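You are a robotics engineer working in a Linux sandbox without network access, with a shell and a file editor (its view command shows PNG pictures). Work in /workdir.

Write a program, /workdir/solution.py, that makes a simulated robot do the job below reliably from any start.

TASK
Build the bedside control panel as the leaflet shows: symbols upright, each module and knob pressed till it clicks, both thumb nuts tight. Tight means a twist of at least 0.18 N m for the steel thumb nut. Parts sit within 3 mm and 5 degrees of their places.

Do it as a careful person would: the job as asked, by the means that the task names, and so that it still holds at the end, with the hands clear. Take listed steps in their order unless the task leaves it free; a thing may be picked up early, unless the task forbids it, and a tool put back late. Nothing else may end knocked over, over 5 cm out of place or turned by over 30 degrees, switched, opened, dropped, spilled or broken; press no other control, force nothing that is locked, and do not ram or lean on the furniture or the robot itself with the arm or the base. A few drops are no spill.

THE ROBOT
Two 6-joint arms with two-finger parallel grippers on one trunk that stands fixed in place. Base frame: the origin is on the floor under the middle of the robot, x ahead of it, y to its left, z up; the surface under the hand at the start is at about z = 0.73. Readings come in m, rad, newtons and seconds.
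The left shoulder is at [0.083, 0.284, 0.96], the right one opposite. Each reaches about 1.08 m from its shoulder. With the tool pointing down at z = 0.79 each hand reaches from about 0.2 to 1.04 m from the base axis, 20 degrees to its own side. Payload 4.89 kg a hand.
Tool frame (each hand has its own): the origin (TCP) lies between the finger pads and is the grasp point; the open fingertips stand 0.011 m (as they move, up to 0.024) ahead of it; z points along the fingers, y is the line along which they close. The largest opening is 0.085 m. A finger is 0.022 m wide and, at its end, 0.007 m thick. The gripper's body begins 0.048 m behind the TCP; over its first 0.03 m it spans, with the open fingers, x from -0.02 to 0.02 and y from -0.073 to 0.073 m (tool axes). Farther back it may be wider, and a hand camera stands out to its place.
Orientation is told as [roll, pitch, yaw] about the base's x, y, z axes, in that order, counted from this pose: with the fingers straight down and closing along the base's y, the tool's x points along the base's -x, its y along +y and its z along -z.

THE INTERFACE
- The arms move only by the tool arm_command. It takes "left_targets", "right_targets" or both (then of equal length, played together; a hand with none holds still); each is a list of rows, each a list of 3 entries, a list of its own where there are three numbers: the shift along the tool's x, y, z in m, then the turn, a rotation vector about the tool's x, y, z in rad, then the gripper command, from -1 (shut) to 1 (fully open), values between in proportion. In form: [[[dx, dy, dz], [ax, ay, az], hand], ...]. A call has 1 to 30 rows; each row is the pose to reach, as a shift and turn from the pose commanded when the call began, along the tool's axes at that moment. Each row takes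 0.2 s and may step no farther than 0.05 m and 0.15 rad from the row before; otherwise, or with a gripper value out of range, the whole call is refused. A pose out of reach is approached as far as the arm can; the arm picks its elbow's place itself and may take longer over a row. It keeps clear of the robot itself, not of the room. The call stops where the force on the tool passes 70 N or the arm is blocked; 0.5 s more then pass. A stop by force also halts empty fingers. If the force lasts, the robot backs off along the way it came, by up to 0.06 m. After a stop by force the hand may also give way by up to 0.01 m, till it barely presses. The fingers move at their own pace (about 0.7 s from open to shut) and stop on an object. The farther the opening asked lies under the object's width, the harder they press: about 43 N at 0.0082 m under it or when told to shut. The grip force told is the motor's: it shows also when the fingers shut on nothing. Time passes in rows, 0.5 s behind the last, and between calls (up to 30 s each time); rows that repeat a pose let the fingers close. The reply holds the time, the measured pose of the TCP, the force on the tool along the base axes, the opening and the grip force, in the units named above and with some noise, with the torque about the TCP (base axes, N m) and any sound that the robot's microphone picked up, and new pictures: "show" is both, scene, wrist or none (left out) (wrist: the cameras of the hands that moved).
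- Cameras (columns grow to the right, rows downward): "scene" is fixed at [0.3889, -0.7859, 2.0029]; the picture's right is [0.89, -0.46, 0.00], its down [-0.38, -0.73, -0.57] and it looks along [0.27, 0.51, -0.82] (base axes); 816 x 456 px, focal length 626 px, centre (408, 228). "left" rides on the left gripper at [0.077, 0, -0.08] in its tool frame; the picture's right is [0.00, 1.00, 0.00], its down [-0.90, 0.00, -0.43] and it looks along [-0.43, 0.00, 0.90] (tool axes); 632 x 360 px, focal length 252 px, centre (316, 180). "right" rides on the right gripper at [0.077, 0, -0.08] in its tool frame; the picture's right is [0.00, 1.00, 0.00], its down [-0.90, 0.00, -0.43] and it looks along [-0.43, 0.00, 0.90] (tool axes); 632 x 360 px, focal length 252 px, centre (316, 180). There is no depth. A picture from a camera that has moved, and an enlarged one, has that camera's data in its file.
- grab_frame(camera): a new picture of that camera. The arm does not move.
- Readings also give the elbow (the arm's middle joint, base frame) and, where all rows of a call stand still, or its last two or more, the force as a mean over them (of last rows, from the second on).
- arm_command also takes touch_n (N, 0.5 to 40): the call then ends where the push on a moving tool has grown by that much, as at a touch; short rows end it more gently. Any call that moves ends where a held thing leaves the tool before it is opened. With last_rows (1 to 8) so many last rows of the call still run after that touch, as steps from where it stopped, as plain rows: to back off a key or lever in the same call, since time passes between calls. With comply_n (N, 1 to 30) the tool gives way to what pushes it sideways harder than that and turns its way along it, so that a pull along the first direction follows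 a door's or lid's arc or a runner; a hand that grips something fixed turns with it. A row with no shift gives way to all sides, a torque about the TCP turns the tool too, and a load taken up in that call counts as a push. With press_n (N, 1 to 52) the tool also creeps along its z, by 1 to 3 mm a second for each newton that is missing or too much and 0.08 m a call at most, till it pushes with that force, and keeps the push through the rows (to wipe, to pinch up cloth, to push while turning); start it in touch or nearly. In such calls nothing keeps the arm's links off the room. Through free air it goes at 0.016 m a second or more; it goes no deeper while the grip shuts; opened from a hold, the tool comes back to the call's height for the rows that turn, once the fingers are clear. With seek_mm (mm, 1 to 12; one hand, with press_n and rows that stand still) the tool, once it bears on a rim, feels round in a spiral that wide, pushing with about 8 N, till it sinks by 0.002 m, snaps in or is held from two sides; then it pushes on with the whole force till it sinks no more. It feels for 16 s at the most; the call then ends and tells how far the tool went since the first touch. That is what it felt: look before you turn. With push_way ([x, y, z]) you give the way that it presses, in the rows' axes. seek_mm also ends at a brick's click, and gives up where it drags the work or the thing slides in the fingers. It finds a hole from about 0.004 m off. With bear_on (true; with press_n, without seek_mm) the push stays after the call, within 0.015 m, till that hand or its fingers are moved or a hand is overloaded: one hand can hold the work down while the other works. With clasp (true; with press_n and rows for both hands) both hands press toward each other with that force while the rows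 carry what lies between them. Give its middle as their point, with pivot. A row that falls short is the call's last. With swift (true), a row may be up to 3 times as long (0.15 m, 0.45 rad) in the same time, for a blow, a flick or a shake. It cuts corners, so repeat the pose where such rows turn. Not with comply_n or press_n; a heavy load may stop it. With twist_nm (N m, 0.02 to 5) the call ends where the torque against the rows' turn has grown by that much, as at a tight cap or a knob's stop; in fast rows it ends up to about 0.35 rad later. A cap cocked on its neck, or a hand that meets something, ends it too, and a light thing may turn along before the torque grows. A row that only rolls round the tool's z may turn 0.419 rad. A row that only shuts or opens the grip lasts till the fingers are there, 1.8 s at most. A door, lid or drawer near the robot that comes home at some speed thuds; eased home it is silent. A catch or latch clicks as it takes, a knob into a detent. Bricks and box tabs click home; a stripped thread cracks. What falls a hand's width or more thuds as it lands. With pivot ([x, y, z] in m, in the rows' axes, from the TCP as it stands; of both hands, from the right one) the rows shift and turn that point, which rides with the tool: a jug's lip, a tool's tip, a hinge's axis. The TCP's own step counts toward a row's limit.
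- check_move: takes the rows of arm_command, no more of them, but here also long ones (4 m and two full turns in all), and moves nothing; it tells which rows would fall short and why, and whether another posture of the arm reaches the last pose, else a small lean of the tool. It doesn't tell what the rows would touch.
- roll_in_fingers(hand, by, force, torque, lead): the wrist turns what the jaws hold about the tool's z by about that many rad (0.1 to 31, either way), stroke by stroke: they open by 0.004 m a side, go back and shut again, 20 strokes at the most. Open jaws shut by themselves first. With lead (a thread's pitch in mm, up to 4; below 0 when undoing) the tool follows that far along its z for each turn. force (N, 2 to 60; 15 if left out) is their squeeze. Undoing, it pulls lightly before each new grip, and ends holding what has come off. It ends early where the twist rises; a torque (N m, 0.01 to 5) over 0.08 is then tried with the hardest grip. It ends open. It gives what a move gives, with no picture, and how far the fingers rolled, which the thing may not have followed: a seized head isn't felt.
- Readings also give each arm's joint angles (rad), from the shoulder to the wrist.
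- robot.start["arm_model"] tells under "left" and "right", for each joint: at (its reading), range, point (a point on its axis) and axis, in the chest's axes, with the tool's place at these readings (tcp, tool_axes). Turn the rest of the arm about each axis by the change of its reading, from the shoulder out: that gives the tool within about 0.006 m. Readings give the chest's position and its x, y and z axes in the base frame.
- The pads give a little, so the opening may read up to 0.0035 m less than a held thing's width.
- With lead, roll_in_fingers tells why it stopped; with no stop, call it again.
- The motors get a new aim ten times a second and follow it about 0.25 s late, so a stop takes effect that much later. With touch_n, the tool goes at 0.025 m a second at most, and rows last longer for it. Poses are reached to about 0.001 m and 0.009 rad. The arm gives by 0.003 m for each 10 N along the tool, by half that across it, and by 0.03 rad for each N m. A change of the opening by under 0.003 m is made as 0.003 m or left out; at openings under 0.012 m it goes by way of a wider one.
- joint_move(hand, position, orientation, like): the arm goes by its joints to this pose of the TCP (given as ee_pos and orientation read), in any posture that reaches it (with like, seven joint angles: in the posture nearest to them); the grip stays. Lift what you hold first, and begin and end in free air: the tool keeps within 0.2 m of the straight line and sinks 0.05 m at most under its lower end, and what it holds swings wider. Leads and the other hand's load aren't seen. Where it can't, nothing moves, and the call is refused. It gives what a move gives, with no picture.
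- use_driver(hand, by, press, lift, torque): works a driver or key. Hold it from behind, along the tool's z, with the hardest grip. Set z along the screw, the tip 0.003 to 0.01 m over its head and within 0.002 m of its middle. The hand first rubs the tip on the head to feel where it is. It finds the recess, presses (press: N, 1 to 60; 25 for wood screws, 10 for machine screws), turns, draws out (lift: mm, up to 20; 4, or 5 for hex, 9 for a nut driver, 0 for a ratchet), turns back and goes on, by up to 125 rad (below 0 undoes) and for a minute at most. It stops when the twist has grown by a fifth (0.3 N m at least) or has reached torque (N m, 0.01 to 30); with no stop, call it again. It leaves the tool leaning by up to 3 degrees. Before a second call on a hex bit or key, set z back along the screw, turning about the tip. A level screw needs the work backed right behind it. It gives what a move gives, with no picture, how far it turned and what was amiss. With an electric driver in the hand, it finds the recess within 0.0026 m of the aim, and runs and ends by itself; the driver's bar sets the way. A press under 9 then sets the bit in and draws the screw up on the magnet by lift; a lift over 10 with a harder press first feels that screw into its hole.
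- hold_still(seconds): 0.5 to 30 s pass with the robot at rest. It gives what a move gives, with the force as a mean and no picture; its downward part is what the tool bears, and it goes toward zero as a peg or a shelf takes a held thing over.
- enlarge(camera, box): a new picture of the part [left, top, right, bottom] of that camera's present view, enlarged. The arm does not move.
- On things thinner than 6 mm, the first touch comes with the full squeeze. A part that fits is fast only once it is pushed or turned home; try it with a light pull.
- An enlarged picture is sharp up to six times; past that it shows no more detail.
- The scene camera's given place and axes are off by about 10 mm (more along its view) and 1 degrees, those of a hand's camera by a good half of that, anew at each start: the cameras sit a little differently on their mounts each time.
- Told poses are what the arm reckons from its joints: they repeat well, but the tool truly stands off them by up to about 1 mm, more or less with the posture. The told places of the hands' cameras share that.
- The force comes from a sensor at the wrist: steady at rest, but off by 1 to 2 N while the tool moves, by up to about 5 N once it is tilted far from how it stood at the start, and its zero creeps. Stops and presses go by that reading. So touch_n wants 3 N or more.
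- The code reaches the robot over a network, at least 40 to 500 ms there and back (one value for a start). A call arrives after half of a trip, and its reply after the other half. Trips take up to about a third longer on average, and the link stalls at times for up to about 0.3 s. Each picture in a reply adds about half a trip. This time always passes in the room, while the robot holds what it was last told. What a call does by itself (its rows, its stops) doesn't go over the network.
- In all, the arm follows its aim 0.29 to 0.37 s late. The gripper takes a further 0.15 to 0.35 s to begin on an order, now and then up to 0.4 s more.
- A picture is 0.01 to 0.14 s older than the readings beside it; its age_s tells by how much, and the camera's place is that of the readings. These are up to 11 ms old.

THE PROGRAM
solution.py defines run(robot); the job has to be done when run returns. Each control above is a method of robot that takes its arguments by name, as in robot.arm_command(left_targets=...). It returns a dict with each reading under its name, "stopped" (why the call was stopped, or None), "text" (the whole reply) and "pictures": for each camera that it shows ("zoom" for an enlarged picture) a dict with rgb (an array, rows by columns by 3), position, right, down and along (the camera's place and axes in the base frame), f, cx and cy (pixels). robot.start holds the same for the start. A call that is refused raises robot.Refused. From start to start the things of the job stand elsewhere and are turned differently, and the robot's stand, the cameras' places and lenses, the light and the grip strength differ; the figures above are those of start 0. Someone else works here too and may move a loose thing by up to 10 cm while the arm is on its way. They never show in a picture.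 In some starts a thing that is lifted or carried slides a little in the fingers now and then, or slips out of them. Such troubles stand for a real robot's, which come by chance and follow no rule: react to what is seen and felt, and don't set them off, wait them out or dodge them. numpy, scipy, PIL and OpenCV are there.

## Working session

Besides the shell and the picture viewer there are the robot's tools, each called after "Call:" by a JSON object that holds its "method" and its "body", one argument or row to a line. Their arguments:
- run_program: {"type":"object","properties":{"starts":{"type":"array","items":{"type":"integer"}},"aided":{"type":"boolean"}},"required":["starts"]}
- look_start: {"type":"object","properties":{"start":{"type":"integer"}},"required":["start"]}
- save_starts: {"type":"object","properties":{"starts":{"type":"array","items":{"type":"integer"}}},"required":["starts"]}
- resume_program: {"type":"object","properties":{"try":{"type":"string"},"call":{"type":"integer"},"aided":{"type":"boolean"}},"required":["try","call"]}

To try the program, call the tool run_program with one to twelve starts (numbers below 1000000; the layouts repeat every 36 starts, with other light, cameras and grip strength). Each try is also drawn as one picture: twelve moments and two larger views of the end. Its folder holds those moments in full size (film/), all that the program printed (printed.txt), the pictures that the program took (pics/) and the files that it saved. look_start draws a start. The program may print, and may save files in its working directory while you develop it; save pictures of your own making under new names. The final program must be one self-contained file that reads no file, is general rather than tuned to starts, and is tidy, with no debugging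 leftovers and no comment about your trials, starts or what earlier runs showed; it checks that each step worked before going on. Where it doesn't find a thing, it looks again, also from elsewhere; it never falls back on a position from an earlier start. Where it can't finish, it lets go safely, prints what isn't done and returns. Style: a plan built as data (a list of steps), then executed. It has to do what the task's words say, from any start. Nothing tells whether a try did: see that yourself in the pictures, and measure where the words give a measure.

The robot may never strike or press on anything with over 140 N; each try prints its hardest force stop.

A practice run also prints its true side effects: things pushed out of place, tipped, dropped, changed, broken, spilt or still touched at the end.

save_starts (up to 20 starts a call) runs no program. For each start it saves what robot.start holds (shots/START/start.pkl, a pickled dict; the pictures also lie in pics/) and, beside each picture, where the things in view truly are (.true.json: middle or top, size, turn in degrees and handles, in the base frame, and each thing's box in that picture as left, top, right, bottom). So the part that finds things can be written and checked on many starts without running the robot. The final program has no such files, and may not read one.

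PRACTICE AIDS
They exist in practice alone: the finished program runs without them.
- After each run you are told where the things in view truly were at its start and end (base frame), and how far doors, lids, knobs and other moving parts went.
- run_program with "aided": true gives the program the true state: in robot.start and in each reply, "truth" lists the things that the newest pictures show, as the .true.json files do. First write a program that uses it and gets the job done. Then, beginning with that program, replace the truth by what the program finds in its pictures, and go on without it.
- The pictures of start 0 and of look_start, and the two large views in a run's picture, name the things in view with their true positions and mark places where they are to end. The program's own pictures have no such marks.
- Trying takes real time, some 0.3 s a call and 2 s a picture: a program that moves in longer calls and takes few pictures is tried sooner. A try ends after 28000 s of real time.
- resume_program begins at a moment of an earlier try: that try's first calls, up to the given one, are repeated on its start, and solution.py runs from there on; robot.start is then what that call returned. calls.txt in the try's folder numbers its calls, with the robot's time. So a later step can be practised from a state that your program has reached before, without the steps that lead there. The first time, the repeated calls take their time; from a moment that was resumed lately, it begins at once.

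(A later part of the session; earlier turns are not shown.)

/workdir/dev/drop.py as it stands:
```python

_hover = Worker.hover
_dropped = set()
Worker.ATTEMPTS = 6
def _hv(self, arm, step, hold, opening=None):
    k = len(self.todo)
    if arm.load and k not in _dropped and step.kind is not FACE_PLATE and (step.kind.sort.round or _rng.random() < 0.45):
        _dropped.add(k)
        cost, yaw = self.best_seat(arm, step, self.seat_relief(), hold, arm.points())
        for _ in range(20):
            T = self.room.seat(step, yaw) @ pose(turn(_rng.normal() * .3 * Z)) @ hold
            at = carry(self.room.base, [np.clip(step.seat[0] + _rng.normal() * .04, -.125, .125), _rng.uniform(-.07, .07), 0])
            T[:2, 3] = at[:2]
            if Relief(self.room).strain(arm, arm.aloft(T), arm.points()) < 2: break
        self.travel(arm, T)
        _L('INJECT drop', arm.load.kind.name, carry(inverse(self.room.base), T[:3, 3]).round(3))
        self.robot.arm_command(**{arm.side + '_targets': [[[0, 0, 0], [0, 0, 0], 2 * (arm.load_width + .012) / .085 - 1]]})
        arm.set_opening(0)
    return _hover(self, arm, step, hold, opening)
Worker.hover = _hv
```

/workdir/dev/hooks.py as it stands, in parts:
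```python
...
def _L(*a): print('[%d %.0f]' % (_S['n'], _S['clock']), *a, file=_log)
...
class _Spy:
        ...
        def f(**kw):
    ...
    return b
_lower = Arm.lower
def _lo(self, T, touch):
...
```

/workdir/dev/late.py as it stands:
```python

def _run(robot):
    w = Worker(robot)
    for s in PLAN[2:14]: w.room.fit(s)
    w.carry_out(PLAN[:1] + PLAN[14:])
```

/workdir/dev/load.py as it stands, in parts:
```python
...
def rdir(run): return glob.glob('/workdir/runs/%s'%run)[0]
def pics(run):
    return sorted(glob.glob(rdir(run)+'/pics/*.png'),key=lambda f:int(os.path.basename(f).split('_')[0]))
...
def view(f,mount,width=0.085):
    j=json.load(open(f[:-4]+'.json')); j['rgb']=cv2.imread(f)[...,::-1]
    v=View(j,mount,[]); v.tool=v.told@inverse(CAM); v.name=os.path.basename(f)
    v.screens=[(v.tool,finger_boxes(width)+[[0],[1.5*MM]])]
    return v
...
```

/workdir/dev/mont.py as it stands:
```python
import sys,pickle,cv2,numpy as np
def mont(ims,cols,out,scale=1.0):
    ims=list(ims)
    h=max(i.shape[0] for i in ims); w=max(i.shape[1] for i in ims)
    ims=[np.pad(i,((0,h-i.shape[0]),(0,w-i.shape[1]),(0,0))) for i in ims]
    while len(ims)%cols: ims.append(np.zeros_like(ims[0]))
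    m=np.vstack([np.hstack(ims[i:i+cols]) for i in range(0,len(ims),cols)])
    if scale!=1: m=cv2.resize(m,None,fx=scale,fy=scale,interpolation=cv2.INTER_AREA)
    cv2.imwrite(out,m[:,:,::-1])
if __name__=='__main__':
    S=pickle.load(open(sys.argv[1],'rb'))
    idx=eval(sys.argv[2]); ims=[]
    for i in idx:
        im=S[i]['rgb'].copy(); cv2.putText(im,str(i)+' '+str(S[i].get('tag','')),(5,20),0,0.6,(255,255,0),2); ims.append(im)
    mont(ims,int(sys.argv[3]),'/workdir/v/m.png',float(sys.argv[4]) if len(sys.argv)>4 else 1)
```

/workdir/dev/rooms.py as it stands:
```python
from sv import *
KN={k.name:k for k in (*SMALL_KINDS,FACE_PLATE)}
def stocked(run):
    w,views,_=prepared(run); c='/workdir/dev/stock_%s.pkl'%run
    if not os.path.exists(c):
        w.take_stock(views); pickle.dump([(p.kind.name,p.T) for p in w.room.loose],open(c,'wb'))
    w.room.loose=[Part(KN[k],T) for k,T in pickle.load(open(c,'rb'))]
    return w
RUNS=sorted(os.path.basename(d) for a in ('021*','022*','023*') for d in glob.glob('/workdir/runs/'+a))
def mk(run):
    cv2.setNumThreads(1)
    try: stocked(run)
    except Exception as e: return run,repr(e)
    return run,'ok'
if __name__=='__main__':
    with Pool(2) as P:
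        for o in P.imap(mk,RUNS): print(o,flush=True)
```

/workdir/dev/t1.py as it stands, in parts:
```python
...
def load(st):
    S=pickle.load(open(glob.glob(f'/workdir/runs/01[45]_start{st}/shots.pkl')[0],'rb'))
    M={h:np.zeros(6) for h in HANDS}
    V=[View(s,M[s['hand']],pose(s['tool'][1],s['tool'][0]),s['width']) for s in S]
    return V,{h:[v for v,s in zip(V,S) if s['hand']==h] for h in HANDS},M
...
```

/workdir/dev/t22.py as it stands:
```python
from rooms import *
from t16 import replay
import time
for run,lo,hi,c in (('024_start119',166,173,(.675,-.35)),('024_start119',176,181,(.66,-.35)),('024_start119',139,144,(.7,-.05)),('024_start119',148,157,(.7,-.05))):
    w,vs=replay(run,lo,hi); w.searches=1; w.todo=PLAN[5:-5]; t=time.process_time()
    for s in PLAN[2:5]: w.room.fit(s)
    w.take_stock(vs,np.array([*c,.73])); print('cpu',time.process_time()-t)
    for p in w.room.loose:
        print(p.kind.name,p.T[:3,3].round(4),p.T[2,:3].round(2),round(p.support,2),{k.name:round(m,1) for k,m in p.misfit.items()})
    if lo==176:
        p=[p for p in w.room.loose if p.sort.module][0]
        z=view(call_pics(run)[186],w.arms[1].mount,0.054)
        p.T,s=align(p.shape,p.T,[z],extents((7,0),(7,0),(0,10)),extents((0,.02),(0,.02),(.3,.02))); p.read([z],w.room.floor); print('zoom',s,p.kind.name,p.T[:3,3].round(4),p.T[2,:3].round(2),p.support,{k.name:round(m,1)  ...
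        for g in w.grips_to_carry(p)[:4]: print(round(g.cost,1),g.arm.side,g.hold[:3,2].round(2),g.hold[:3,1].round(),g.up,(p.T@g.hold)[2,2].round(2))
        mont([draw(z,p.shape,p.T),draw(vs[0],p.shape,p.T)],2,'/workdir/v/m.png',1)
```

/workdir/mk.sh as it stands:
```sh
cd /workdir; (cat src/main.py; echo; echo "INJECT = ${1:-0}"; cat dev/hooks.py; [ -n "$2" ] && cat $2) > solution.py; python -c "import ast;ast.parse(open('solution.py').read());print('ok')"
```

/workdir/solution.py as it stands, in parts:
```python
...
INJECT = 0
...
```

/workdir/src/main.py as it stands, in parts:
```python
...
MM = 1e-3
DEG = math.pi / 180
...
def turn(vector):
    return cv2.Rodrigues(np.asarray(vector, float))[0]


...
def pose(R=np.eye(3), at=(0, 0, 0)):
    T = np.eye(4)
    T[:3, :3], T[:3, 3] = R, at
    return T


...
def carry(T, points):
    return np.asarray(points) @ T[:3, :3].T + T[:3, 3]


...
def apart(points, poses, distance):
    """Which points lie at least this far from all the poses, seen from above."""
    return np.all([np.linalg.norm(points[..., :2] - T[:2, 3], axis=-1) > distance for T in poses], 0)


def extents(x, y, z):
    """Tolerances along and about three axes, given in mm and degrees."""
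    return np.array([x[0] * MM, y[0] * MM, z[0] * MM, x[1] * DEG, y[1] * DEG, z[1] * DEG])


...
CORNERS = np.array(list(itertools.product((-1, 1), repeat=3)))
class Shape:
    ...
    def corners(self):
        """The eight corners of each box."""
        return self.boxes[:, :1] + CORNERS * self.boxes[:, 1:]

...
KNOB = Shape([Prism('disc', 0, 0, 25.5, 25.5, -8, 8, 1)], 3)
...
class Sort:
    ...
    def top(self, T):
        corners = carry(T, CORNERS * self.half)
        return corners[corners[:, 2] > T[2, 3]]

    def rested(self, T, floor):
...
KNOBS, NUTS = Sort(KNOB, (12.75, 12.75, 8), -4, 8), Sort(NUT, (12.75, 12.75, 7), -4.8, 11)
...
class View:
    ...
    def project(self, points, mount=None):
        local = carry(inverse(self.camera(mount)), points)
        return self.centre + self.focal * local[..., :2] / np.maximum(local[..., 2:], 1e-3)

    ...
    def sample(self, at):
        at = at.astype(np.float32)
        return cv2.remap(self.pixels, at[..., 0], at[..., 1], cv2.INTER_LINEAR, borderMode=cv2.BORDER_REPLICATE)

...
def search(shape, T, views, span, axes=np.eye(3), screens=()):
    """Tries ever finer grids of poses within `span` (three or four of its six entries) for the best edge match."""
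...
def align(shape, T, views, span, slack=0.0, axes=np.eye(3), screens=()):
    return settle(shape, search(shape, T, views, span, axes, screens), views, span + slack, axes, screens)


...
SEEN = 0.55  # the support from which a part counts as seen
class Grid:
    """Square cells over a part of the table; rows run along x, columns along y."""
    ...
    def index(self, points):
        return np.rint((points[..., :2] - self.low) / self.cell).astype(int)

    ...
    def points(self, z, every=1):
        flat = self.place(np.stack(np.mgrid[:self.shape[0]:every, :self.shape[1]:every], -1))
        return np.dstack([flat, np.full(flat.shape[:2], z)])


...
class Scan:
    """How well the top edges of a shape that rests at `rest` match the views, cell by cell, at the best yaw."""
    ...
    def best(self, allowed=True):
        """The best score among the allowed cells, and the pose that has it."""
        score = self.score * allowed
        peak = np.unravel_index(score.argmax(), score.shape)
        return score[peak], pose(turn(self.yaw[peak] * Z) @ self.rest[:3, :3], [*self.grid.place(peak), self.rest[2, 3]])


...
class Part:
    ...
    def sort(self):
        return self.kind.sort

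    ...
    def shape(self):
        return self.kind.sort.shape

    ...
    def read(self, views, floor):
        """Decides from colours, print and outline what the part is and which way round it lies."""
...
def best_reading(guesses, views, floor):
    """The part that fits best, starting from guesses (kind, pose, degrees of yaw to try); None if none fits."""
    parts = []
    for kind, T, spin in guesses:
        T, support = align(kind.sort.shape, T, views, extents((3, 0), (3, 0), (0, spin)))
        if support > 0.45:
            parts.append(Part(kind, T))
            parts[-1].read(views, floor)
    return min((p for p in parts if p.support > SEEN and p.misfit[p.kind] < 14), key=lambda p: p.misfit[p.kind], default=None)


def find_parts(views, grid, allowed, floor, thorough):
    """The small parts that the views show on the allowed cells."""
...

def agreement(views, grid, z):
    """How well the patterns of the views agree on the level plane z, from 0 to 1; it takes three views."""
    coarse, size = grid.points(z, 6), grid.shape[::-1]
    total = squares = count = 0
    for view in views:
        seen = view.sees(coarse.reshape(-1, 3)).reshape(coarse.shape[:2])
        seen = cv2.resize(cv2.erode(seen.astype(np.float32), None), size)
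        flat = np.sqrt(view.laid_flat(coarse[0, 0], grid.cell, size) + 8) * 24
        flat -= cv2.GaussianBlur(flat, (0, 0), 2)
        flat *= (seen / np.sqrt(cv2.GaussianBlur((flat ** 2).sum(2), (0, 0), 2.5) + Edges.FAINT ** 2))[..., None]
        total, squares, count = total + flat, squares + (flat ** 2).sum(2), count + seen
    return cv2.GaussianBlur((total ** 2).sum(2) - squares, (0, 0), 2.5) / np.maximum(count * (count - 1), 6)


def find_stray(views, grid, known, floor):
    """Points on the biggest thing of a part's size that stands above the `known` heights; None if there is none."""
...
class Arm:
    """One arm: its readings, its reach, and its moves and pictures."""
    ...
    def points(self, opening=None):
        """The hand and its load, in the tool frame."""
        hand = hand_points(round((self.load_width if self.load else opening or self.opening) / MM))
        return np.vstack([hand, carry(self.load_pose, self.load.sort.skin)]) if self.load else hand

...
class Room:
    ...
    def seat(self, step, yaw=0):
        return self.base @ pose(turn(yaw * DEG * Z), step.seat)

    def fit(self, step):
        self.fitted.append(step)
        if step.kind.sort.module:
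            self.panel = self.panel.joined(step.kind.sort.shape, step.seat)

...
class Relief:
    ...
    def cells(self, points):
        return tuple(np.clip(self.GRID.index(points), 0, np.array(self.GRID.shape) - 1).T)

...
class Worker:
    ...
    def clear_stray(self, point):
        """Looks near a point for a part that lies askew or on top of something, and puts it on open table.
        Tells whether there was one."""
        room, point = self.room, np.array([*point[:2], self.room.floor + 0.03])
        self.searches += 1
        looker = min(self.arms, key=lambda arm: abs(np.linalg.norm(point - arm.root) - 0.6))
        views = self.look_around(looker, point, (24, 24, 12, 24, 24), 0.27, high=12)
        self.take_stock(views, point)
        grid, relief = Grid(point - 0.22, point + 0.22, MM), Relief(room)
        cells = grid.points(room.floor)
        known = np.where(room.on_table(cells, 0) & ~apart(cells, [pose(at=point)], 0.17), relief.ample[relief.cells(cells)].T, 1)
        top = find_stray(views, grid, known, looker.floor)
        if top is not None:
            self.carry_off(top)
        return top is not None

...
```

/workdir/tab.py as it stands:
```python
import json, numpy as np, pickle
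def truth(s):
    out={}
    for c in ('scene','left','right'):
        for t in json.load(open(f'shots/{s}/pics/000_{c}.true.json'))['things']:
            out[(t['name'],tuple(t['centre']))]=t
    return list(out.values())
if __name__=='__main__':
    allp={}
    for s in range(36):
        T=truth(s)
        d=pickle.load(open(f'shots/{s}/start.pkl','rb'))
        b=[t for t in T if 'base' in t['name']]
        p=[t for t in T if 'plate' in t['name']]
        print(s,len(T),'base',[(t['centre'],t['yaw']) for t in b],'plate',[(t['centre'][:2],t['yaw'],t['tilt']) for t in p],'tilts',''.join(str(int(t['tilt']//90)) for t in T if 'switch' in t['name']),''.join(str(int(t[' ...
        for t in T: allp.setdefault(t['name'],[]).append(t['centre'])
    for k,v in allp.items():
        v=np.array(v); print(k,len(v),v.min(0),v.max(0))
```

```bash
cd /workdir; sed -n '/INJECT/,$p' runs/030_start112/log.txt | grep -v 'measure_load\|lower from\| [rl] {' | cut -c1-200 | head -120; ls runs/030_start112/s*.jpg
```

```text
[63 900] INJECT plate 0.8665872389439564 (0.5857 -0.1520 0.8395)
[65 902] TROUBLE the face plate slipped out of the fingers (0.5857 -0.1520 0.8395) 
[73 918] stock 5 cpu 47
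[73 918]       face plate (0.5929 -0.1832 0.7560) up[0 0 1] sup 1.00 [0.0]
[73 918] STEP lay_on face plate cpu 47 mem 261
[84 956] stock 5 cpu 48
[84 956]       face plate (0.5928 -0.1838 0.7556) up[0 0 1] sup 1.00 [0.0]
[84 956]   stray None cpu 51
[86 963]    inspect PLATE sup 0.77 d [0.5 0.4 0.8] w [-0.  -0.   0.1] (0.5933 -0.1833 0.7564)
[86 963]    read True face plate (0.5933 -0.1833 0.7564) up[0 0 1] sup 1.00 [0.0]
[89 970]   picked face plate right cost 0.4 hold z [-0. -0. -1.] y [0. 1. 0.] up [0. 0. 1.]
[91 972]    measure_base PANEL sup 0.79 d [ 0.4 -0.4 -0.1] w [0. 0. 0.] (0.5655 -0.1032 0.7285)
[98 984]    sits PLATE sup 0.84 d [-0.1  0.2 -5.8] w [-0.1  0.   0.1] (0.5654 -0.1030 0.7551)
[98 984] STEP screw_on steel thumb nut cpu 52 mem 268
[101 987]    inspect NUT sup 0.83 d [ 0.2 -0.1 -0.1] w [0. 0. 0.] (0.8423 -0.1629 0.7355)
[101 987]    read True steel thumb nut (0.8422 -0.1629 0.7355) up[0 0 1] sup 0.83 [-2.2, 15.7]
[104 995]   picked steel thumb nut right cost 1.6 hold z [-0. -0. -1.] y [-0.3  0.9  0. ] up [0. 0. 1.]
[105 1000] INJECT drop steel thumb nut [-0.068  0.006  0.06 ]
[107 1003] TROUBLE the steel thumb nut slipped out of the fingers (0.6328 -0.0917 0.8239) 
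[115 1019] stock 3 cpu 54
[115 1019]       fan speed knob (0.7868 -0.1568 0.7364) up[0 0 1] sup 0.96 [1.7, 14.1]
[117 1023]    measure_base PANEL sup 0.76 d [-0.2  0.3  0.7] w [ 0.  -0.  -0.1] (0.5653 -0.1029 0.7293)
[118 1023]    sits NUT sup 0.14 d [ 0.3  0.  -0.2] w [ 0.1 -0.1 -0. ] (0.6821 -0.0740 0.7738)
[130 1047] stock 3 cpu 55
[130 1047]   stray None cpu 59
[132 1055]    inspect NUT sup 0.73 d [-0.4 -0.4  0.1] w [0. 0. 0.] (0.8473 -0.0082 0.7358)
[132 1055]    read True steel thumb nut (0.8473 -0.0082 0.7358) up[0 0 1] sup 0.75 [2.3, 10.5]
[135 1063]   picked steel thumb nut right cost 2.2 hold z [-0. -0. -1.] y [0.3 0.9 0. ] up [0. 0. 1.]
[137 1065]    measure_base PANEL sup 0.78 d [0.  0.1 0.5] w [-0.  -0.  -0.1] (0.5653 -0.1028 0.7291)
[194 1181]    sits NUT sup 0.82 d [ 1.  -0.2 -4.2] w [ 0.  -0.3  0. ] (0.6828 -0.0743 0.7696)
[194 1181] STEP screw_on steel thumb nut cpu 60 mem 268
[220 1212] stock 3 cpu 110
[220 1212]       thermostat knob (0.8498 -0.1008 0.7358) up[0 0 1] sup 0.93 [2.4, 12.9]
[220 1212]       fan speed knob (0.7871 -0.1570 0.7364) up[0 0 1] sup 0.96 [1.7, 14.1]
[220 1212]       fan speed knob (1.1140 0.4435 0.7414) up[1 0 0] sup 0.55 [10.3, 20.4]
[231 1261] stock 3 cpu 111
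[231 1261]   stray (135, array([ 0.644, -0.094,  0.778]), array([0.02 , 0.013]), array([0.777, 0.779, 0.779])) cpu 115
[231 1261] TROUBLE no grip reaches a stray part (0.6438 -0.0938 0.7536) 
[238 1281] stock 3 cpu 118
[238 1281]       fan speed knob (0.7871 -0.1569 0.7363) up[0 0 1] sup 0.96 [1.7, 14.1]
[249 1304] stock 3 cpu 119
[249 1304]   stray (182, array([ 0.644, -0.088,  0.778]), array([0.017, 0.028]), array([0.777, 0.779, 0.779])) cpu 123
[249 1304] TROUBLE no grip reaches a stray part (0.6428 -0.0888 0.7536) 
[255 1319] stock 3 cpu 130
[255 1319]       fan speed knob (0.7869 -0.1572 0.7363) up[0 0 1] sup 0.96 [1.7, 14.1]
[265 1339] stock 3 cpu 131
[265 1339]   stray (145, array([ 0.644, -0.092,  0.778]), array([0.014, 0.029]), array([0.777, 0.779, 0.779])) cpu 135
[265 1339] TROUBLE no grip reaches a stray part (0.6418 -0.0888 0.7536) 
[271 1354] stock 3 cpu 136
[271 1354]       fan speed knob (0.7873 -0.1572 0.7361) up[0 0 1] sup 0.96 [1.7, 14.1]
[281 1369] stock 3 cpu 138
[281 1369]   stray None cpu 141
[307 1406] stock 2 cpu 188
[307 1406]       thermostat knob (0.8493 -0.1008 0.7362) up[0 0 1] sup 0.93 [2.4, 12.9]
[307 1406]       fan speed knob (0.7869 -0.1569 0.7362) up[0 0 1] sup 0.96 [1.7, 14.1]
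[318 1456] stock 2 cpu 189
[318 1456]       fan speed knob (0.7870 -0.1570 0.7363) up[0 0 1] sup 0.96 [1.7, 14.1]
[318 1456]   stray None cpu 193
[328 1475] stock 2 cpu 195
[328 1475]   stray None cpu 199
[328 1475] TROUBLE the steel thumb nut is not to be seen None 
[338 1494] stock 2 cpu 200
[338 1494]   stray None cpu 204
[364 1531] stock 7 cpu 262
[364 1531]       thermostat knob (0.8492 -0.1007 0.7361) up[0 0 1] sup 0.93 [2.4, 12.9]
[364 1531]       fan speed knob (0.7870 -0.1570 0.7360) up[0 0 1] sup 0.96 [1.7, 14.1]
[364 1531]       fan speed knob (1.1154 0.4542 0.7416) up[1 0 0] sup 0.58 [8.7, 17.2]
[364 1531]       fan speed knob (1.1144 0.4455 0.7414) up[1 0 0] sup 0.63 [9.6, 18.8]
[364 1531]       steel thumb nut (1.1012 0.2031 0.7415) up[1 0 0] sup 0.56 [9.4, 15.2]
[364 1531]       steel thumb nut (1.1000 0.2153 0.7415) up[1 0 0] sup 0.56 [7.8, 16.0]
[364 1531]       steel thumb nut (1.1139 0.4055 0.7414) up[1 0 0] sup 0.57 [7.8, 14.5]
[364 1531] TROUBLE no grip reaches a stray part (1.1000 0.2153 0.7292) 
[370 1566] stock 7 cpu 273
[370 1566]       steel thumb nut (1.1139 0.4055 0.7414) up[1 0 0] sup 0.57 [7.8, 14.5]
[370 1566]       fan speed knob (1.1094 0.2721 0.7414) up[1 0 0] sup 0.59 [10.9, 13.9]
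[370 1566]       fan speed knob (1.1022 0.2488 0.7416) up[1 0 0] sup 0.55 [11.4, 14.4]
[373 1585]    inspect NUT sup 0.44 d [-0.7  4.  -0. ] w [-0.  -0.   2.8] (1.1132 0.4095 0.7415)
[373 1585] TROUBLE the steel thumb nut is no longer where it was (1.1139 0.4055 0.7414) 
[373 1585] TROUBLE the work ends None 
[375 1590] END cpu 273
runs/030_start112/s0084.jpg
runs/030_start112/s0130.jpg
runs/030_start112/s0231.jpg
runs/030_start112/s0249.jpg
runs/030_start112/s0265.jpg
runs/030_start112/s0281.jpg
runs/030_start112/s0318.jpg
runs/030_start112/s0328.jpg
runs/030_start112/s0338.jpg
```

```bash
cd /workdir; python - <<'E'
import cv2,numpy as np
ims=[cv2.imread('runs/030_start112/s%04d.jpg'%n) for n in (130,231,249,318)]
cv2.imwrite('v/m.png',np.vstack(ims))
E
```

```text
(no output)
```

View /workdir/v/m.png

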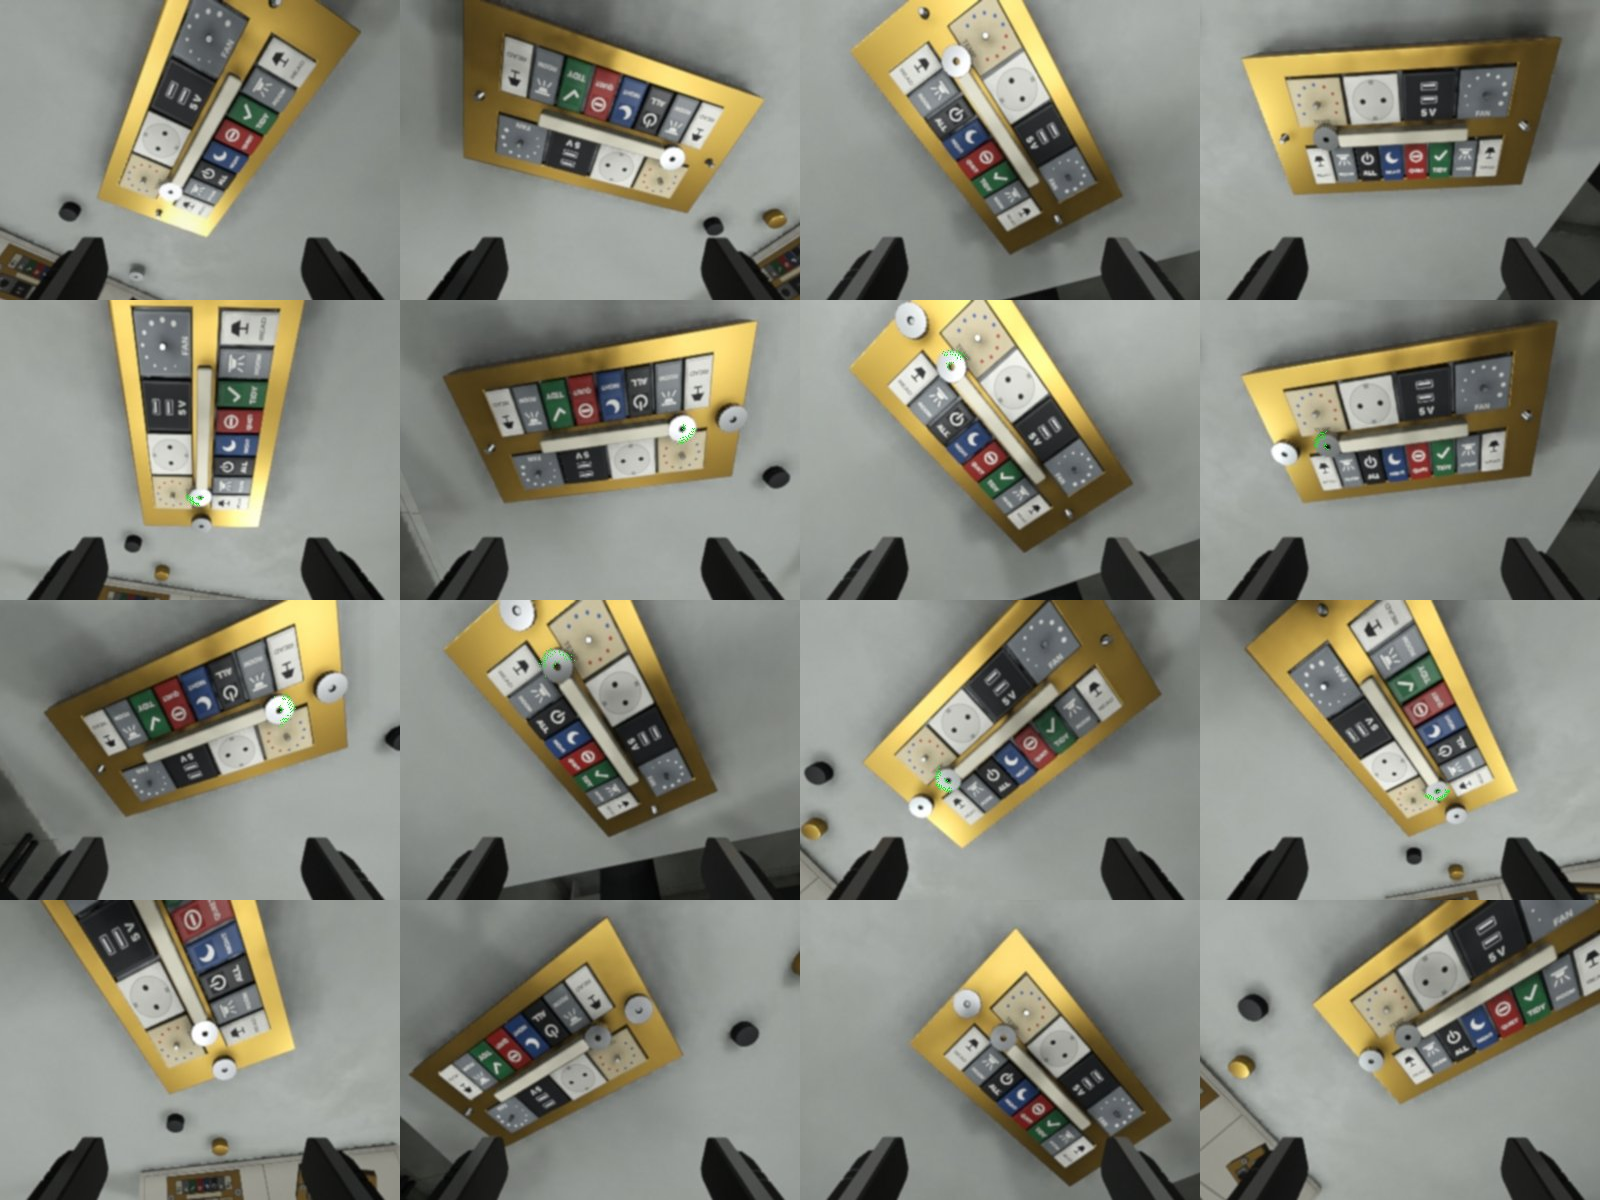

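```bash
cd /workdir/dev; cat > t27.py <<'E'
from load import *
import pickle,time
def stray_views(run,n):
    d=pickle.load(open(rdir(run)+'/s%04d.pkl'%n,'rb')); js={f:np.array(json.load(open(f[:-4]+'.json'))['position']) for f in pics(run) if 'zoom' not in f and 'scene' not in f}
    vs=[view(min(js,key=lambda f:np.linalg.norm(js[f]-T[:3,3])),d['mount']) for T in d['told']]
    return vs,d
def find_round(views,grid,allowed,floor):
    fits=[]
    for h in range(28,66,4):
        sc=Scan(KNOB,pose(at=Z*(floor+h*MM)),[0],views,grid)
        fits.append(sc.best(allowed))
    s0,T=max(fits,key=lambda f:f[0])
    out=[(align(sort.shape,T,views,extents((3,0),(3,0),(4,0)),extents((0,8),(0,8),(0,0))),sort) for sort in (NUTS,KNOBS)]
    return s0,out,[round(float(f[0]),2) for f in fits]
if __name__=='__main__':
  for run,ns in (('030_start112',(84,130,231,249,265,281,318,328,338)),):
    for n in ns:
        vs,d=stray_views(run,n); t=time.process_time()
        grid=Grid(d['low']+.05,d['low']+.39,1.5*MM); pts=grid.points(d['floor'])
        allowed=apart(pts,[pose(at=(.6828,-.0743,0))],.012)
        s0,out,all=find_round(vs,grid,allowed,d['floor'])
        print(n,len(vs),all,[(round(float(s),2),T[:3,3].round(4),round(float(T[2,2]),3)) for (T,s),_ in out],'cpu %.1f'%(time.process_time()-t))
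E
export OMP_NUM_THREADS=1 OPENBLAS_NUM_THREADS=1; timeout 550 python t27.py; timeout 200 python t16.py | cut -c1-150; timeout 200 python t22.py | cut -c1-150|tail -8; ls ../runs/024*/s*.pkl | wc -l
```

```text
84 5 [0.58, 0.59, 0.54, 0.47, 0.44, 0.37, 0.32, 0.24, 0.28, 0.28] [(0.56, array([ 0.5474, -0.0859,  0.7624]), 0.997), (0.57, array([ 0.5457, -0.0834,  0.7585]), 0.988)] cpu 0.4
130 5 [0.57, 0.61, 0.62, 0.73, 0.69, 0.54, 0.36, 0.24, 0.24, 0.26] [(0.81, array([ 0.6383, -0.0872,  0.7713]), 0.997), (0.72, array([ 0.6383, -0.0871,  0.7703]), 0.998)] cpu 0.4
231 5 [0.59, 0.63, 0.62, 0.7, 0.66, 0.51, 0.31, 0.37, 0.35, 0.29] [(0.84, array([ 0.6385, -0.0875,  0.7709]), 0.996), (0.78, array([ 0.6386, -0.0868,  0.7705]), 0.992)] cpu 0.4
249 5 [0.52, 0.57, 0.6, 0.67, 0.61, 0.45, 0.3, 0.26, 0.27, 0.23] [(0.83, array([ 0.638 , -0.0879,  0.7708]), 0.997), (0.76, array([ 0.6378, -0.0874,  0.7704]), 0.999)] cpu 0.4
265 5 [0.55, 0.6, 0.62, 0.71, 0.66, 0.54, 0.38, 0.27, 0.24, 0.29] [(0.82, array([ 0.6381, -0.0876,  0.771 ]), 0.998), (0.77, array([ 0.638 , -0.0871,  0.7708]), 0.997)] cpu 0.4
281 5 [0.51, 0.57, 0.6, 0.72, 0.69, 0.52, 0.39, 0.34, 0.32, 0.28] [(0.81, array([ 0.6381, -0.0881,  0.7713]), 0.994), (0.74, array([ 0.6382, -0.0879,  0.7701]), 0.997)] cpu 0.4
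318 5 [0.59, 0.63, 0.61, 0.59, 0.55, 0.4, 0.35, 0.35, 0.35, 0.35] [(0.54, array([ 0.5489, -0.0858,  0.7626]), 0.999), (0.53, array([ 0.5479, -0.085 ,  0.7596]), 0.999)] cpu 0.4
328 5 [0.52, 0.57, 0.61, 0.73, 0.67, 0.52, 0.39, 0.33, 0.31, 0.27] [(0.83, array([ 0.6385, -0.0883,  0.7712]), 0.99), (0.77, array([ 0.6385, -0.0878,  0.7701]), 0.997)] cpu 0.4
338 5 [0.56, 0.61, 0.61, 0.6, 0.57, 0.43, 0.3, 0.28, 0.25, 0.25] [(0.64, array([ 0.5488, -0.0868,  0.7648]), 0.993), (0.59, array([ 0.5485, -0.0865,  0.7643]), 1.0)] cpu 0.4
cpu 1.5295478770000002
steel thumb nut [ 0.7989 -0.2342  0.7407] [ 0.43 -0.9  -0.  ] 0.7739824829207864 {'thermostat knob': np.float64(17.0), 'fan speed knob': np.float64(13
0.6720683150062406 steel thumb nut [ 0.7985 -0.2346  0.7407] [ 0.39 -0.92 -0.  ] 0.6452757050800655 {'thermostat knob': np.float64(17.6), 'fan speed k
thermostat knob [0.577  0.0293 0.7362] [-0.  0.  1.] 0.98 {'thermostat knob': np.float64(5.7), 'fan speed knob': np.float64(12.8), 'steel thumb nut': 
steel thumb nut [ 0.6691 -0.2085  0.7353] [-0. -0.  1.] 0.83 {'thermostat knob': np.float64(14.1), 'fan speed knob': np.float64(12.5), 'steel thumb nu
fan speed knob [0.5783 0.1081 0.7412] [ 1. -0.  0.] 0.55 {'thermostat knob': np.float64(21.7), 'fan speed knob': np.float64(9.6), 'steel thumb nut': n
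cpu 11.484382478999997
thermostat knob [0.5775 0.0291 0.7362] [-0.  0.  1.] 0.96 {'thermostat knob': np.float64(6.9), 'fan speed knob': np.float64(12.9), 'steel thumb nut': 
thermostat module [ 0.6227 -0.0401  0.7497] [ 0.    0.42 -0.91] 0.84 {'thermostat module': np.float64(8.7), 'fan speed module': np.float64(8.7), 'sock
steel thumb nut [ 0.6686 -0.2083  0.7354] [-0. -0.  1.] 0.76 {'thermostat knob': np.float64(13.8), 'fan speed knob': np.float64(11.7), 'steel thumb nu
fan speed knob [0.5782 0.1074 0.741 ] [ 1.  0. -0.] 0.62 {'thermostat knob': np.float64(21.0), 'fan speed knob': np.float64(8.9), 'steel thumb nut': n
19
```

```bash
cd /workdir/dev; cat t22.py; export OMP_NUM_THREADS=1 OPENBLAS_NUM_THREADS=1; timeout 200 python t22.py | cut -c1-250; python - <<'E'
from tab import truth
import re
s=int(re.search(r'start(\d+)',open('t22.py').read())[1])
for t in truth(s%36):
    if 'knob' in t['name'] or 'nut' in t['name']: print(t)
E
```

```text
from rooms import *
from t16 import replay
import time
for run,lo,hi,c in (('024_start119',166,173,(.675,-.35)),('024_start119',176,181,(.66,-.35)),('024_start119',139,144,(.7,-.05)),('024_start119',148,157,(.7,-.05))):
    w,vs=replay(run,lo,hi); w.searches=1; w.todo=PLAN[5:-5]; t=time.process_time()
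    for s in PLAN[2:5]: w.room.fit(s)
    w.take_stock(vs,np.array([*c,.73])); print('cpu',time.process_time()-t)
    for p in w.room.loose:
        print(p.kind.name,p.T[:3,3].round(4),p.T[2,:3].round(2),round(p.support,2),{k.name:round(m,1) for k,m in p.misfit.items()})
    if lo==176:
        p=[p for p in w.room.loose if p.sort.module][0]
        z=view(call_pics(run)[186],w.arms[1].mount,0.054)
        p.T,s=align(p.shape,p.T,[z],extents((7,0),(7,0),(0,10)),extents((0,.02),(0,.02),(.3,.02))); p.read([z],w.room.floor); print('zoom',s,p.kind.name,p.T[:3,3].round(4),p.T[2,:3].round(2),p.support,{k.name:round(m,1) for k,m in p.misfit.items()})
        for g in w.grips_to_carry(p)[:4]: print(round(g.cost,1),g.arm.side,g.hold[:3,2].round(2),g.hold[:3,1].round(),g.up,(p.T@g.hold)[2,2].round(2))
        mont([draw(z,p.shape,p.T),draw(vs[0],p.shape,p.T)],2,'/workdir/v/m.png',1)
cpu 29.408994607
thermostat module [ 0.6585 -0.3483  0.7498] [-0.    0.42 -0.91] 0.8 {'thermostat module': np.float64(9.2), 'fan speed module': np.float64(9.2), 'socket module': np.float64(29.2), 'charger module': np.float64(29.2)}
steel thumb nut [ 0.6686 -0.2082  0.7351] [-0.  0.  1.] 0.88 {'thermostat knob': np.float64(13.2), 'fan speed knob': np.float64(12.4), 'steel thumb nut': np.float64(-4.2)}
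cpu 24.688612473
thermostat module [ 0.6585 -0.3483  0.7497] [ 0.    0.42 -0.91] 0.78 {'thermostat module': np.float64(10.0), 'fan speed module': np.float64(10.0), 'socket module': np.float64(30.1), 'charger module': np.float64(30.1)}
steel thumb nut [ 0.6685 -0.2086  0.7354] [0. 0. 1.] 0.79 {'thermostat knob': np.float64(12.8), 'fan speed knob': np.float64(11.3), 'steel thumb nut': np.float64(-2.8)}
fan speed module [ 0.8278 -0.4826  0.7424] [ 0. -0.  1.] 0.61 {'thermostat module': np.float64(9.7), 'fan speed module': np.float64(6.0), 'socket module': np.float64(8.8), 'charger module': np.float64(13.2)}
thermostat knob [ 0.7841 -0.4764  0.7413] [ 1. -0. -0.] 0.55 {'thermostat knob': np.float64(13.2), 'fan speed knob': np.float64(14.2), 'steel thumb nut': np.float64(13.3)}
zoom 0.7830005749502283 thermostat module [ 0.6587 -0.3481  0.7499] [ 0.    0.41 -0.91] 0.7753944866717818 {'thermostat module': np.float64(9.8), 'fan speed module': np.float64(9.8), 'socket module': np.float64(29.8), 'charger module': np.float64(29.
6.9 right [ 0.   -0.79  0.61] [1. 0. 0.] [-0.  1.  0.] -0.88
6.9 right [ 0.   -0.87  0.5 ] [1. 0. 0.] [-0.  1.  0.] -0.81
7.0 right [ 0.   -0.71  0.71] [1. 0. 0.] [-0.  1.  0.] -0.94
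7.2 right [ 0.   -0.61  0.79] [1. 0. 0.] [-0.  1.  0.] -0.97
cpu 6.471913490999995
thermostat module [ 0.6229 -0.0399  0.7499] [-0.    0.42 -0.91] 0.81 {'thermostat module': np.float64(10.2), 'fan speed module': np.float64(10.2), 'socket module': np.float64(30.3), 'charger module': np.float64(30.3)}
thermostat knob [0.577  0.0293 0.7362] [-0.  0.  1.] 0.98 {'thermostat knob': np.float64(5.7), 'fan speed knob': np.float64(12.8), 'steel thumb nut': np.float64(19.4)}
steel thumb nut [ 0.6691 -0.2085  0.7353] [-0. -0.  1.] 0.83 {'thermostat knob': np.float64(14.1), 'fan speed knob': np.float64(12.5), 'steel thumb nut': np.float64(-3.6)}
fan speed knob [0.5783 0.1081 0.7412] [ 1. -0.  0.] 0.55 {'thermostat knob': np.float64(21.7), 'fan speed knob': np.float64(9.6), 'steel thumb nut': np.float64(20.7)}
cpu 11.577301238000004
thermostat knob [0.5775 0.0291 0.7362] [-0.  0.  1.] 0.96 {'thermostat knob': np.float64(6.9), 'fan speed knob': np.float64(12.9), 'steel thumb nut': np.float64(18.7)}
thermostat module [ 0.6227 -0.0401  0.7497] [ 0.    0.42 -0.91] 0.84 {'thermostat module': np.float64(8.7), 'fan speed module': np.float64(8.7), 'socket module': np.float64(28.8), 'charger module': np.float64(28.8)}
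steel thumb nut [ 0.6686 -0.2083  0.7354] [-0. -0.  1.] 0.76 {'thermostat knob': np.float64(13.8), 'fan speed knob': np.float64(11.7), 'steel thumb nut': np.float64(-2.1)}
fan speed knob [0.5782 0.1074 0.741 ] [ 1.  0. -0.] 0.62 {'thermostat knob': np.float64(21.0), 'fan speed knob': np.float64(8.9), 'steel thumb nut': np.float64(18.7)}
{'name': 'thermostat knob', 'centre': [0.578, 0.029, 0.738], 'size': [0.026, 0.026, 0.016], 'yaw': 161.0, 'tilt': 0, 'foot_top_z': [0.73, 0.746], 'box': [508, 88, 538, 111]}
{'name': 'fan speed knob', 'centre': [0.922, -0.15, 0.738], 'size': [0.026, 0.026, 0.016], 'yaw': -1.0, 'tilt': 0, 'foot_top_z': [0.73, 0.746], 'box': [350, 285, 365, 302]}
```

```bash
cd /workdir; python - <<'E'
p='src/main.py'
s=open(p).read()
def rep(old,new,n=1):
    global s
    assert s.count(old)==n,(s.count(old),old)
    s=s.replace(old,new)
rep('''        corners = carry(T, CORNERS * self.half)
        return corners[corners[:, 2] > T[2, 3]]
''','''        """Points round the upper half of a part."""
        points = carry(T, self.shape.core if self.round else CORNERS * self.half)
        return points[points[:, 2] > T[2, 3]]
''')
rep('''            parts[-1].read(views, floor)
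    return min((p for p in parts if p.support > SEEN and p.misfit[p.kind] < 14), key=lambda p: p.misfit[p.kind], default=None)
''','''            parts[-1].read(views, floor)
    on_rim = lambda part: part.sort.round and abs(part.T[2, 2]) < 0.5  # few edges show, and they fit many things
    parts = [part for part in parts if part.support > SEEN + 0.12 * on_rim(part) and part.misfit[part.kind] < 14]
    return min(parts, key=lambda part: part.misfit[part.kind], default=None)
''')
rep('''def agreement(views, grid, z):
''','''def find_round_stray(views, grid, allowed, floor):
    """Points on top of a nut or knob that lies on something higher than the table; None if there is none."""
    guesses = [Scan(KNOB, pose(at=Z * (floor + height * MM)), [0], views, grid).best(allowed)[1] for height in range(24, 66, 4)]
    fits = [(sort, *align(sort.shape, T, views, extents((3, 0), (3, 0), (4, 0)), extents((0, 8), (0, 8), (0, 0))))
            for T in guesses for sort in (NUTS, KNOBS)]
    sort, T, support = max(fits, key=lambda fit: fit[2])
    return sort.top(T) if support > 0.73 else None


def agreement(views, grid, z):
''')
rep('''        top = find_stray(views, grid, known, looker.floor)
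''','''        on_things = (known > 0.01) & (known < 0.08) & apart(cells, [room.seat(step) for step in room.fitted if step.kind.sort.round], 0.015)
        top = find_round_stray(views, grid, on_things & (relief.tight[relief.cells(cells)].T > 0.007), looker.floor)
        top = find_stray(views, grid, known, looker.floor) if top is None else top
''')
open(p,'w').write(s)
E
sed -n '/def clear_stray/,/def carry_off/p' src/main.py
```

```text
    def clear_stray(self, point):
        """Looks near a point for a part that lies askew or on top of something, and puts it on open table.
        Tells whether there was one."""
        room, point = self.room, np.array([*point[:2], self.room.floor + 0.03])
        self.searches += 1
        looker = min(self.arms, key=lambda arm: abs(np.linalg.norm(point - arm.root) - 0.6))
        views = self.look_around(looker, point, (24, 24, 12, 24, 24), 0.27, high=12)
        self.take_stock(views, point)
        grid, relief = Grid(point - 0.22, point + 0.22, MM), Relief(room)
        cells = grid.points(room.floor)
        known = np.where(room.on_table(cells, 0) & ~apart(cells, [pose(at=point)], 0.17), relief.ample[relief.cells(cells)].T, 1)
        on_things = (known > 0.01) & (known < 0.08) & apart(cells, [room.seat(step) for step in room.fitted if step.kind.sort.round], 0.015)
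        top = find_round_stray(views, grid, on_things & (relief.tight[relief.cells(cells)].T > 0.007), looker.floor)
        top = find_stray(views, grid, known, looker.floor) if top is None else top
        if top is not None:
            self.carry_off(top)
        return top is not None

    def carry_off(self, top):
```

```bash
cd /workdir; python - <<'E'
p='src/main.py'
s=open(p).read()
def rep(old,new,n=1):
    global s
    assert s.count(old)==n,(s.count(old),old)
    s=s.replace(old,new)
rep('''        on_things = (known > 0.01) & (known < 0.08) & apart(cells, [room.seat(step) for step in room.fitted if step.kind.sort.round], 0.015)
        top = find_round_stray(views, grid, on_things & (relief.tight[relief.cells(cells)].T > 0.007), looker.floor)
''','''        fitted = [room.seat(step) for step in room.fitted if step.kind.sort.round]
        top = find_round_stray(views, grid, (known > 0.007) & (known < 0.08) & apart(cells, fitted, 0.015), looker.floor)
''')
open(p,'w').write(s)
p='dev/hooks.py'
s=open(p).read()
s=s.replace("_lower = Arm.lower","""_frs = find_round_stray
def find_round_stray(*a):
    b = _frs(*a); _L('  round stray', None if b is None else b.mean(0).round(4)); return b
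_lower = Arm.lower""")
open(p,'w').write(s)
E
cd dev; cat > t28.py <<'E'
from t27 import *
import main
_al=main.align; best=[]
def al(*a,**k):
    r=_al(*a,**k); best.append(r[1]); return r
main.align=al
for f in sorted(glob.glob('/workdir/runs/0[23]*/s0*.pkl')):
    run=f.split('/')[-2]; n=int(f[-8:-4])
    vs,d=stray_views(run,n); t=time.process_time(); best.clear()
    grid=Grid(d['low'],d['low']+.44,MM); known=d['known'].astype(float)
    if known.shape!=grid.shape: grid.shape=known.shape
    allowed=(known>.007)&(known<.08)&apart(grid.points(0),[pose(at=(.6828,-.0743,0))] if run[:3]=='030' else [],.015)
    top=main.find_round_stray(vs,grid,allowed,d['floor'])
    print(run,n,'%.2f'%max(best),None if top is None else top.mean(0).round(4),'cpu %.1f'%(time.process_time()-t))
E
export OMP_NUM_THREADS=1 OPENBLAS_NUM_THREADS=1; timeout 550 python t28.py
```

```text
024_start119 157 0.53 None cpu 1.6
024_start121 91 0.61 None cpu 1.6
024_start122 204 0.51 None cpu 1.6
024_start122 330 0.56 None cpu 1.6
024_start122 402 0.59 None cpu 1.6
024_start122 426 0.58 None cpu 1.6
024_start122 449 0.59 None cpu 1.6
024_start122 475 0.58 None cpu 1.6
024_start122 502 0.65 None cpu 1.6
024_start125 87 0.43 None cpu 1.5
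024_start125 110 0.49 None cpu 1.6
024_start125 141 0.56 None cpu 1.6
024_start125 178 0.58 None cpu 1.5
024_start125 241 0.47 None cpu 1.5
024_start125 431 0.66 None cpu 1.7
024_start125 451 0.68 None cpu 1.5
024_start125 471 0.62 None cpu 1.5
024_start125 491 0.66 None cpu 1.5
024_start125 511 0.67 None cpu 1.5
028_start114 83 0.73 None cpu 1.7
029_start112 85 0.63 None cpu 1.6
029_start112 97 0.64 None cpu 1.6
029_start112 107 0.60 None cpu 1.6
029_start112 118 0.58 None cpu 1.6
029_start112 129 0.79 [ 0.5451 -0.073   0.7716] cpu 1.6
029_start112 141 0.61 None cpu 1.6
030_start112 84 0.77 [ 0.5454 -0.0731  0.7723] cpu 1.7
030_start112 130 0.81 [ 0.6379 -0.0871  0.7766] cpu 1.6
030_start112 231 0.84 [ 0.6381 -0.0874  0.7761] cpu 1.6
030_start112 249 0.83 [ 0.6377 -0.0876  0.7761] cpu 1.6
030_start112 265 0.82 [ 0.6378 -0.0875  0.7764] cpu 1.6
030_start112 281 0.82 [ 0.6378 -0.0876  0.7766] cpu 1.6
030_start112 318 0.81 [ 0.6379 -0.0875  0.7767] cpu 1.6
030_start112 328 0.82 [ 0.6379 -0.0878  0.7765] cpu 1.6
030_start112 338 0.84 [ 0.638  -0.0875  0.7763] cpu 1.6
```

```bash
cd /workdir; python - <<'E'
p='src/main.py'
s=open(p).read()
a=s.index("def find_round_stray"); b=s.index("def agreement(")
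s=s[:a]+'''def find_round_stray(views, grid, allowed, floor):
    """Points on top of a nut or knob that lies on something higher than the table; None if there is none."""
    ring = np.array([turn(angle * DEG * Z) @ [radius * MM, 0, 7.5 * MM] for angle in range(0, 360, 15) for radius in (6, 8, 10)])
    fits = []
    for height, sort in itertools.product(range(24, 66, 4), (NUTS, KNOBS)):
        _, T = Scan(sort.shape, pose(at=Z * (floor + height * MM)), [0], views, grid).best(allowed)
        T, support = align(sort.shape, T, views, extents((3, 0), (3, 0), (4, 0)), extents((0, 8), (0, 8), (0, 0)))
        pattern = np.median([np.log(view.sample(view.project(carry(T, ring))[None])[0] + 20).std(0).mean() for view in views])
        fits.append((support - pattern, sort.top(T)))
    score, top = max(fits, key=lambda fit: fit[0])
    return top if score > 0.66 else None


'''+s[b:]
open(p,'w').write(s)
E
cd dev; python - <<'E'
s=open('t28.py').read()
s=s.replace("best.append(r[1])","best.append(r)").replace("print(run,n,'%.2f'%max(best)","""ring = np.array([turn(angle * DEG * Z) @ [radius * MM, 0, 7.5 * MM] for angle in range(0, 360, 15) for radius in (6, 8, 10)])
    sc=[(s,np.median([np.log(view.sample(view.project(carry(T, ring))[None])[0] + 20).std(0).mean() for view in vs])) for T,s in best]
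    print(run,n,np.round(max(sc),2),np.round(max(sc,key=lambda a:a[0]-a[1]),2)""")
open('t28.py','w').write(s)
E
export OMP_NUM_THREADS=1 OPENBLAS_NUM_THREADS=1; timeout 550 python t28.py
```

```text
024_start119 157 [0.53 0.05] [0.53 0.05] None cpu 2.7
024_start121 91 [0.61 0.27] [0.51 0.07] None cpu 2.7
024_start122 204 [0.51 0.13] [0.5  0.09] None cpu 2.6
024_start122 330 [0.56 0.34] [0.52 0.09] None cpu 2.7
024_start122 402 [0.59 0.11] [0.59 0.11] None cpu 2.7
024_start122 426 [0.58 0.29] [0.5  0.07] None cpu 2.7
024_start122 449 [0.59 0.29] [0.53 0.1 ] None cpu 2.7
024_start122 475 [0.58 0.38] [0.51 0.08] None cpu 2.7
024_start122 502 [0.59 0.31] [0.57 0.1 ] None cpu 2.7
024_start125 87 [0.43 0.15] [0.43 0.15] None cpu 2.6
024_start125 110 [0.47 0.26] [0.44 0.07] None cpu 2.6
024_start125 141 [0.57 0.36] [0.54 0.06] None cpu 2.6
024_start125 178 [0.58 0.15] [0.58 0.15] None cpu 2.6
024_start125 241 [0.47 0.11] [0.47 0.11] None cpu 2.5
024_start125 431 [0.66 0.2 ] [0.66 0.2 ] None cpu 2.7
024_start125 451 [0.65 0.21] [0.65 0.21] None cpu 2.6
024_start125 471 [0.62 0.42] [0.56 0.12] None cpu 2.6
024_start125 491 [0.66 0.21] [0.66 0.21] None cpu 2.6
024_start125 511 [0.67 0.42] [0.56 0.1 ] None cpu 2.7
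028_start114 83 [0.73 0.33] [0.73 0.33] None cpu 2.9
029_start112 85 [0.75 0.35] [0.55 0.07] None cpu 2.9
029_start112 97 [0.73 0.31] [0.53 0.06] None cpu 2.8
029_start112 107 [0.72 0.34] [0.57 0.06] None cpu 2.9
029_start112 118 [0.75 0.32] [0.75 0.32] None cpu 2.8
029_start112 129 [0.79 0.29] [0.79 0.29] None cpu 2.9
029_start112 141 [0.61 0.44] [0.52 0.24] None cpu 2.8
030_start112 84 [0.77 0.34] [0.77 0.34] None cpu 2.9
030_start112 130 [0.81 0.04] [0.81 0.04] [ 0.6379 -0.0871  0.7766] cpu 2.9
030_start112 231 [0.84 0.04] [0.84 0.04] [ 0.6381 -0.0874  0.7761] cpu 2.8
030_start112 249 [0.83 0.03] [0.83 0.03] [ 0.6377 -0.0876  0.7761] cpu 2.7
030_start112 265 [0.82 0.04] [0.82 0.04] [ 0.6378 -0.0875  0.7764] cpu 2.9
030_start112 281 [0.81 0.04] [0.81 0.04] [ 0.6377 -0.0876  0.7766] cpu 2.8
030_start112 318 [0.81 0.03] [0.81 0.03] [ 0.6379 -0.0875  0.7767] cpu 2.8
030_start112 328 [0.82 0.04] [0.82 0.04] [ 0.6379 -0.0878  0.7766] cpu 2.8
030_start112 338 [0.83 0.03] [0.83 0.03] [ 0.6379 -0.0875  0.7763] cpu 2.7
```

```bash
cd /workdir; sed -i 's/return top if score > 0.66 else None/return top if score > 0.62 else None/' src/main.py; cat dev/drop.py dev/late.py | sed 's/Worker.ATTEMPTS = 6/Worker.ATTEMPTS = 8/' > dev/x2.py; sh mk.sh 0 dev/x2.py; cat > dev/ll.sh <<'E'
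#!/bin/sh
# short log from a pattern on
sed -n "/${2:-INJECT}/,\$p" /workdir/runs/$1*/log.txt | grep -v 'measure_load\|lower from\| [rl] {\|measure_base PANEL sup 0.[6-9]\|read True\|\]       ' | cut -c1-170 | head -${3:-100}
E
chmod +x dev/ll.sh
```

```text
ok
```

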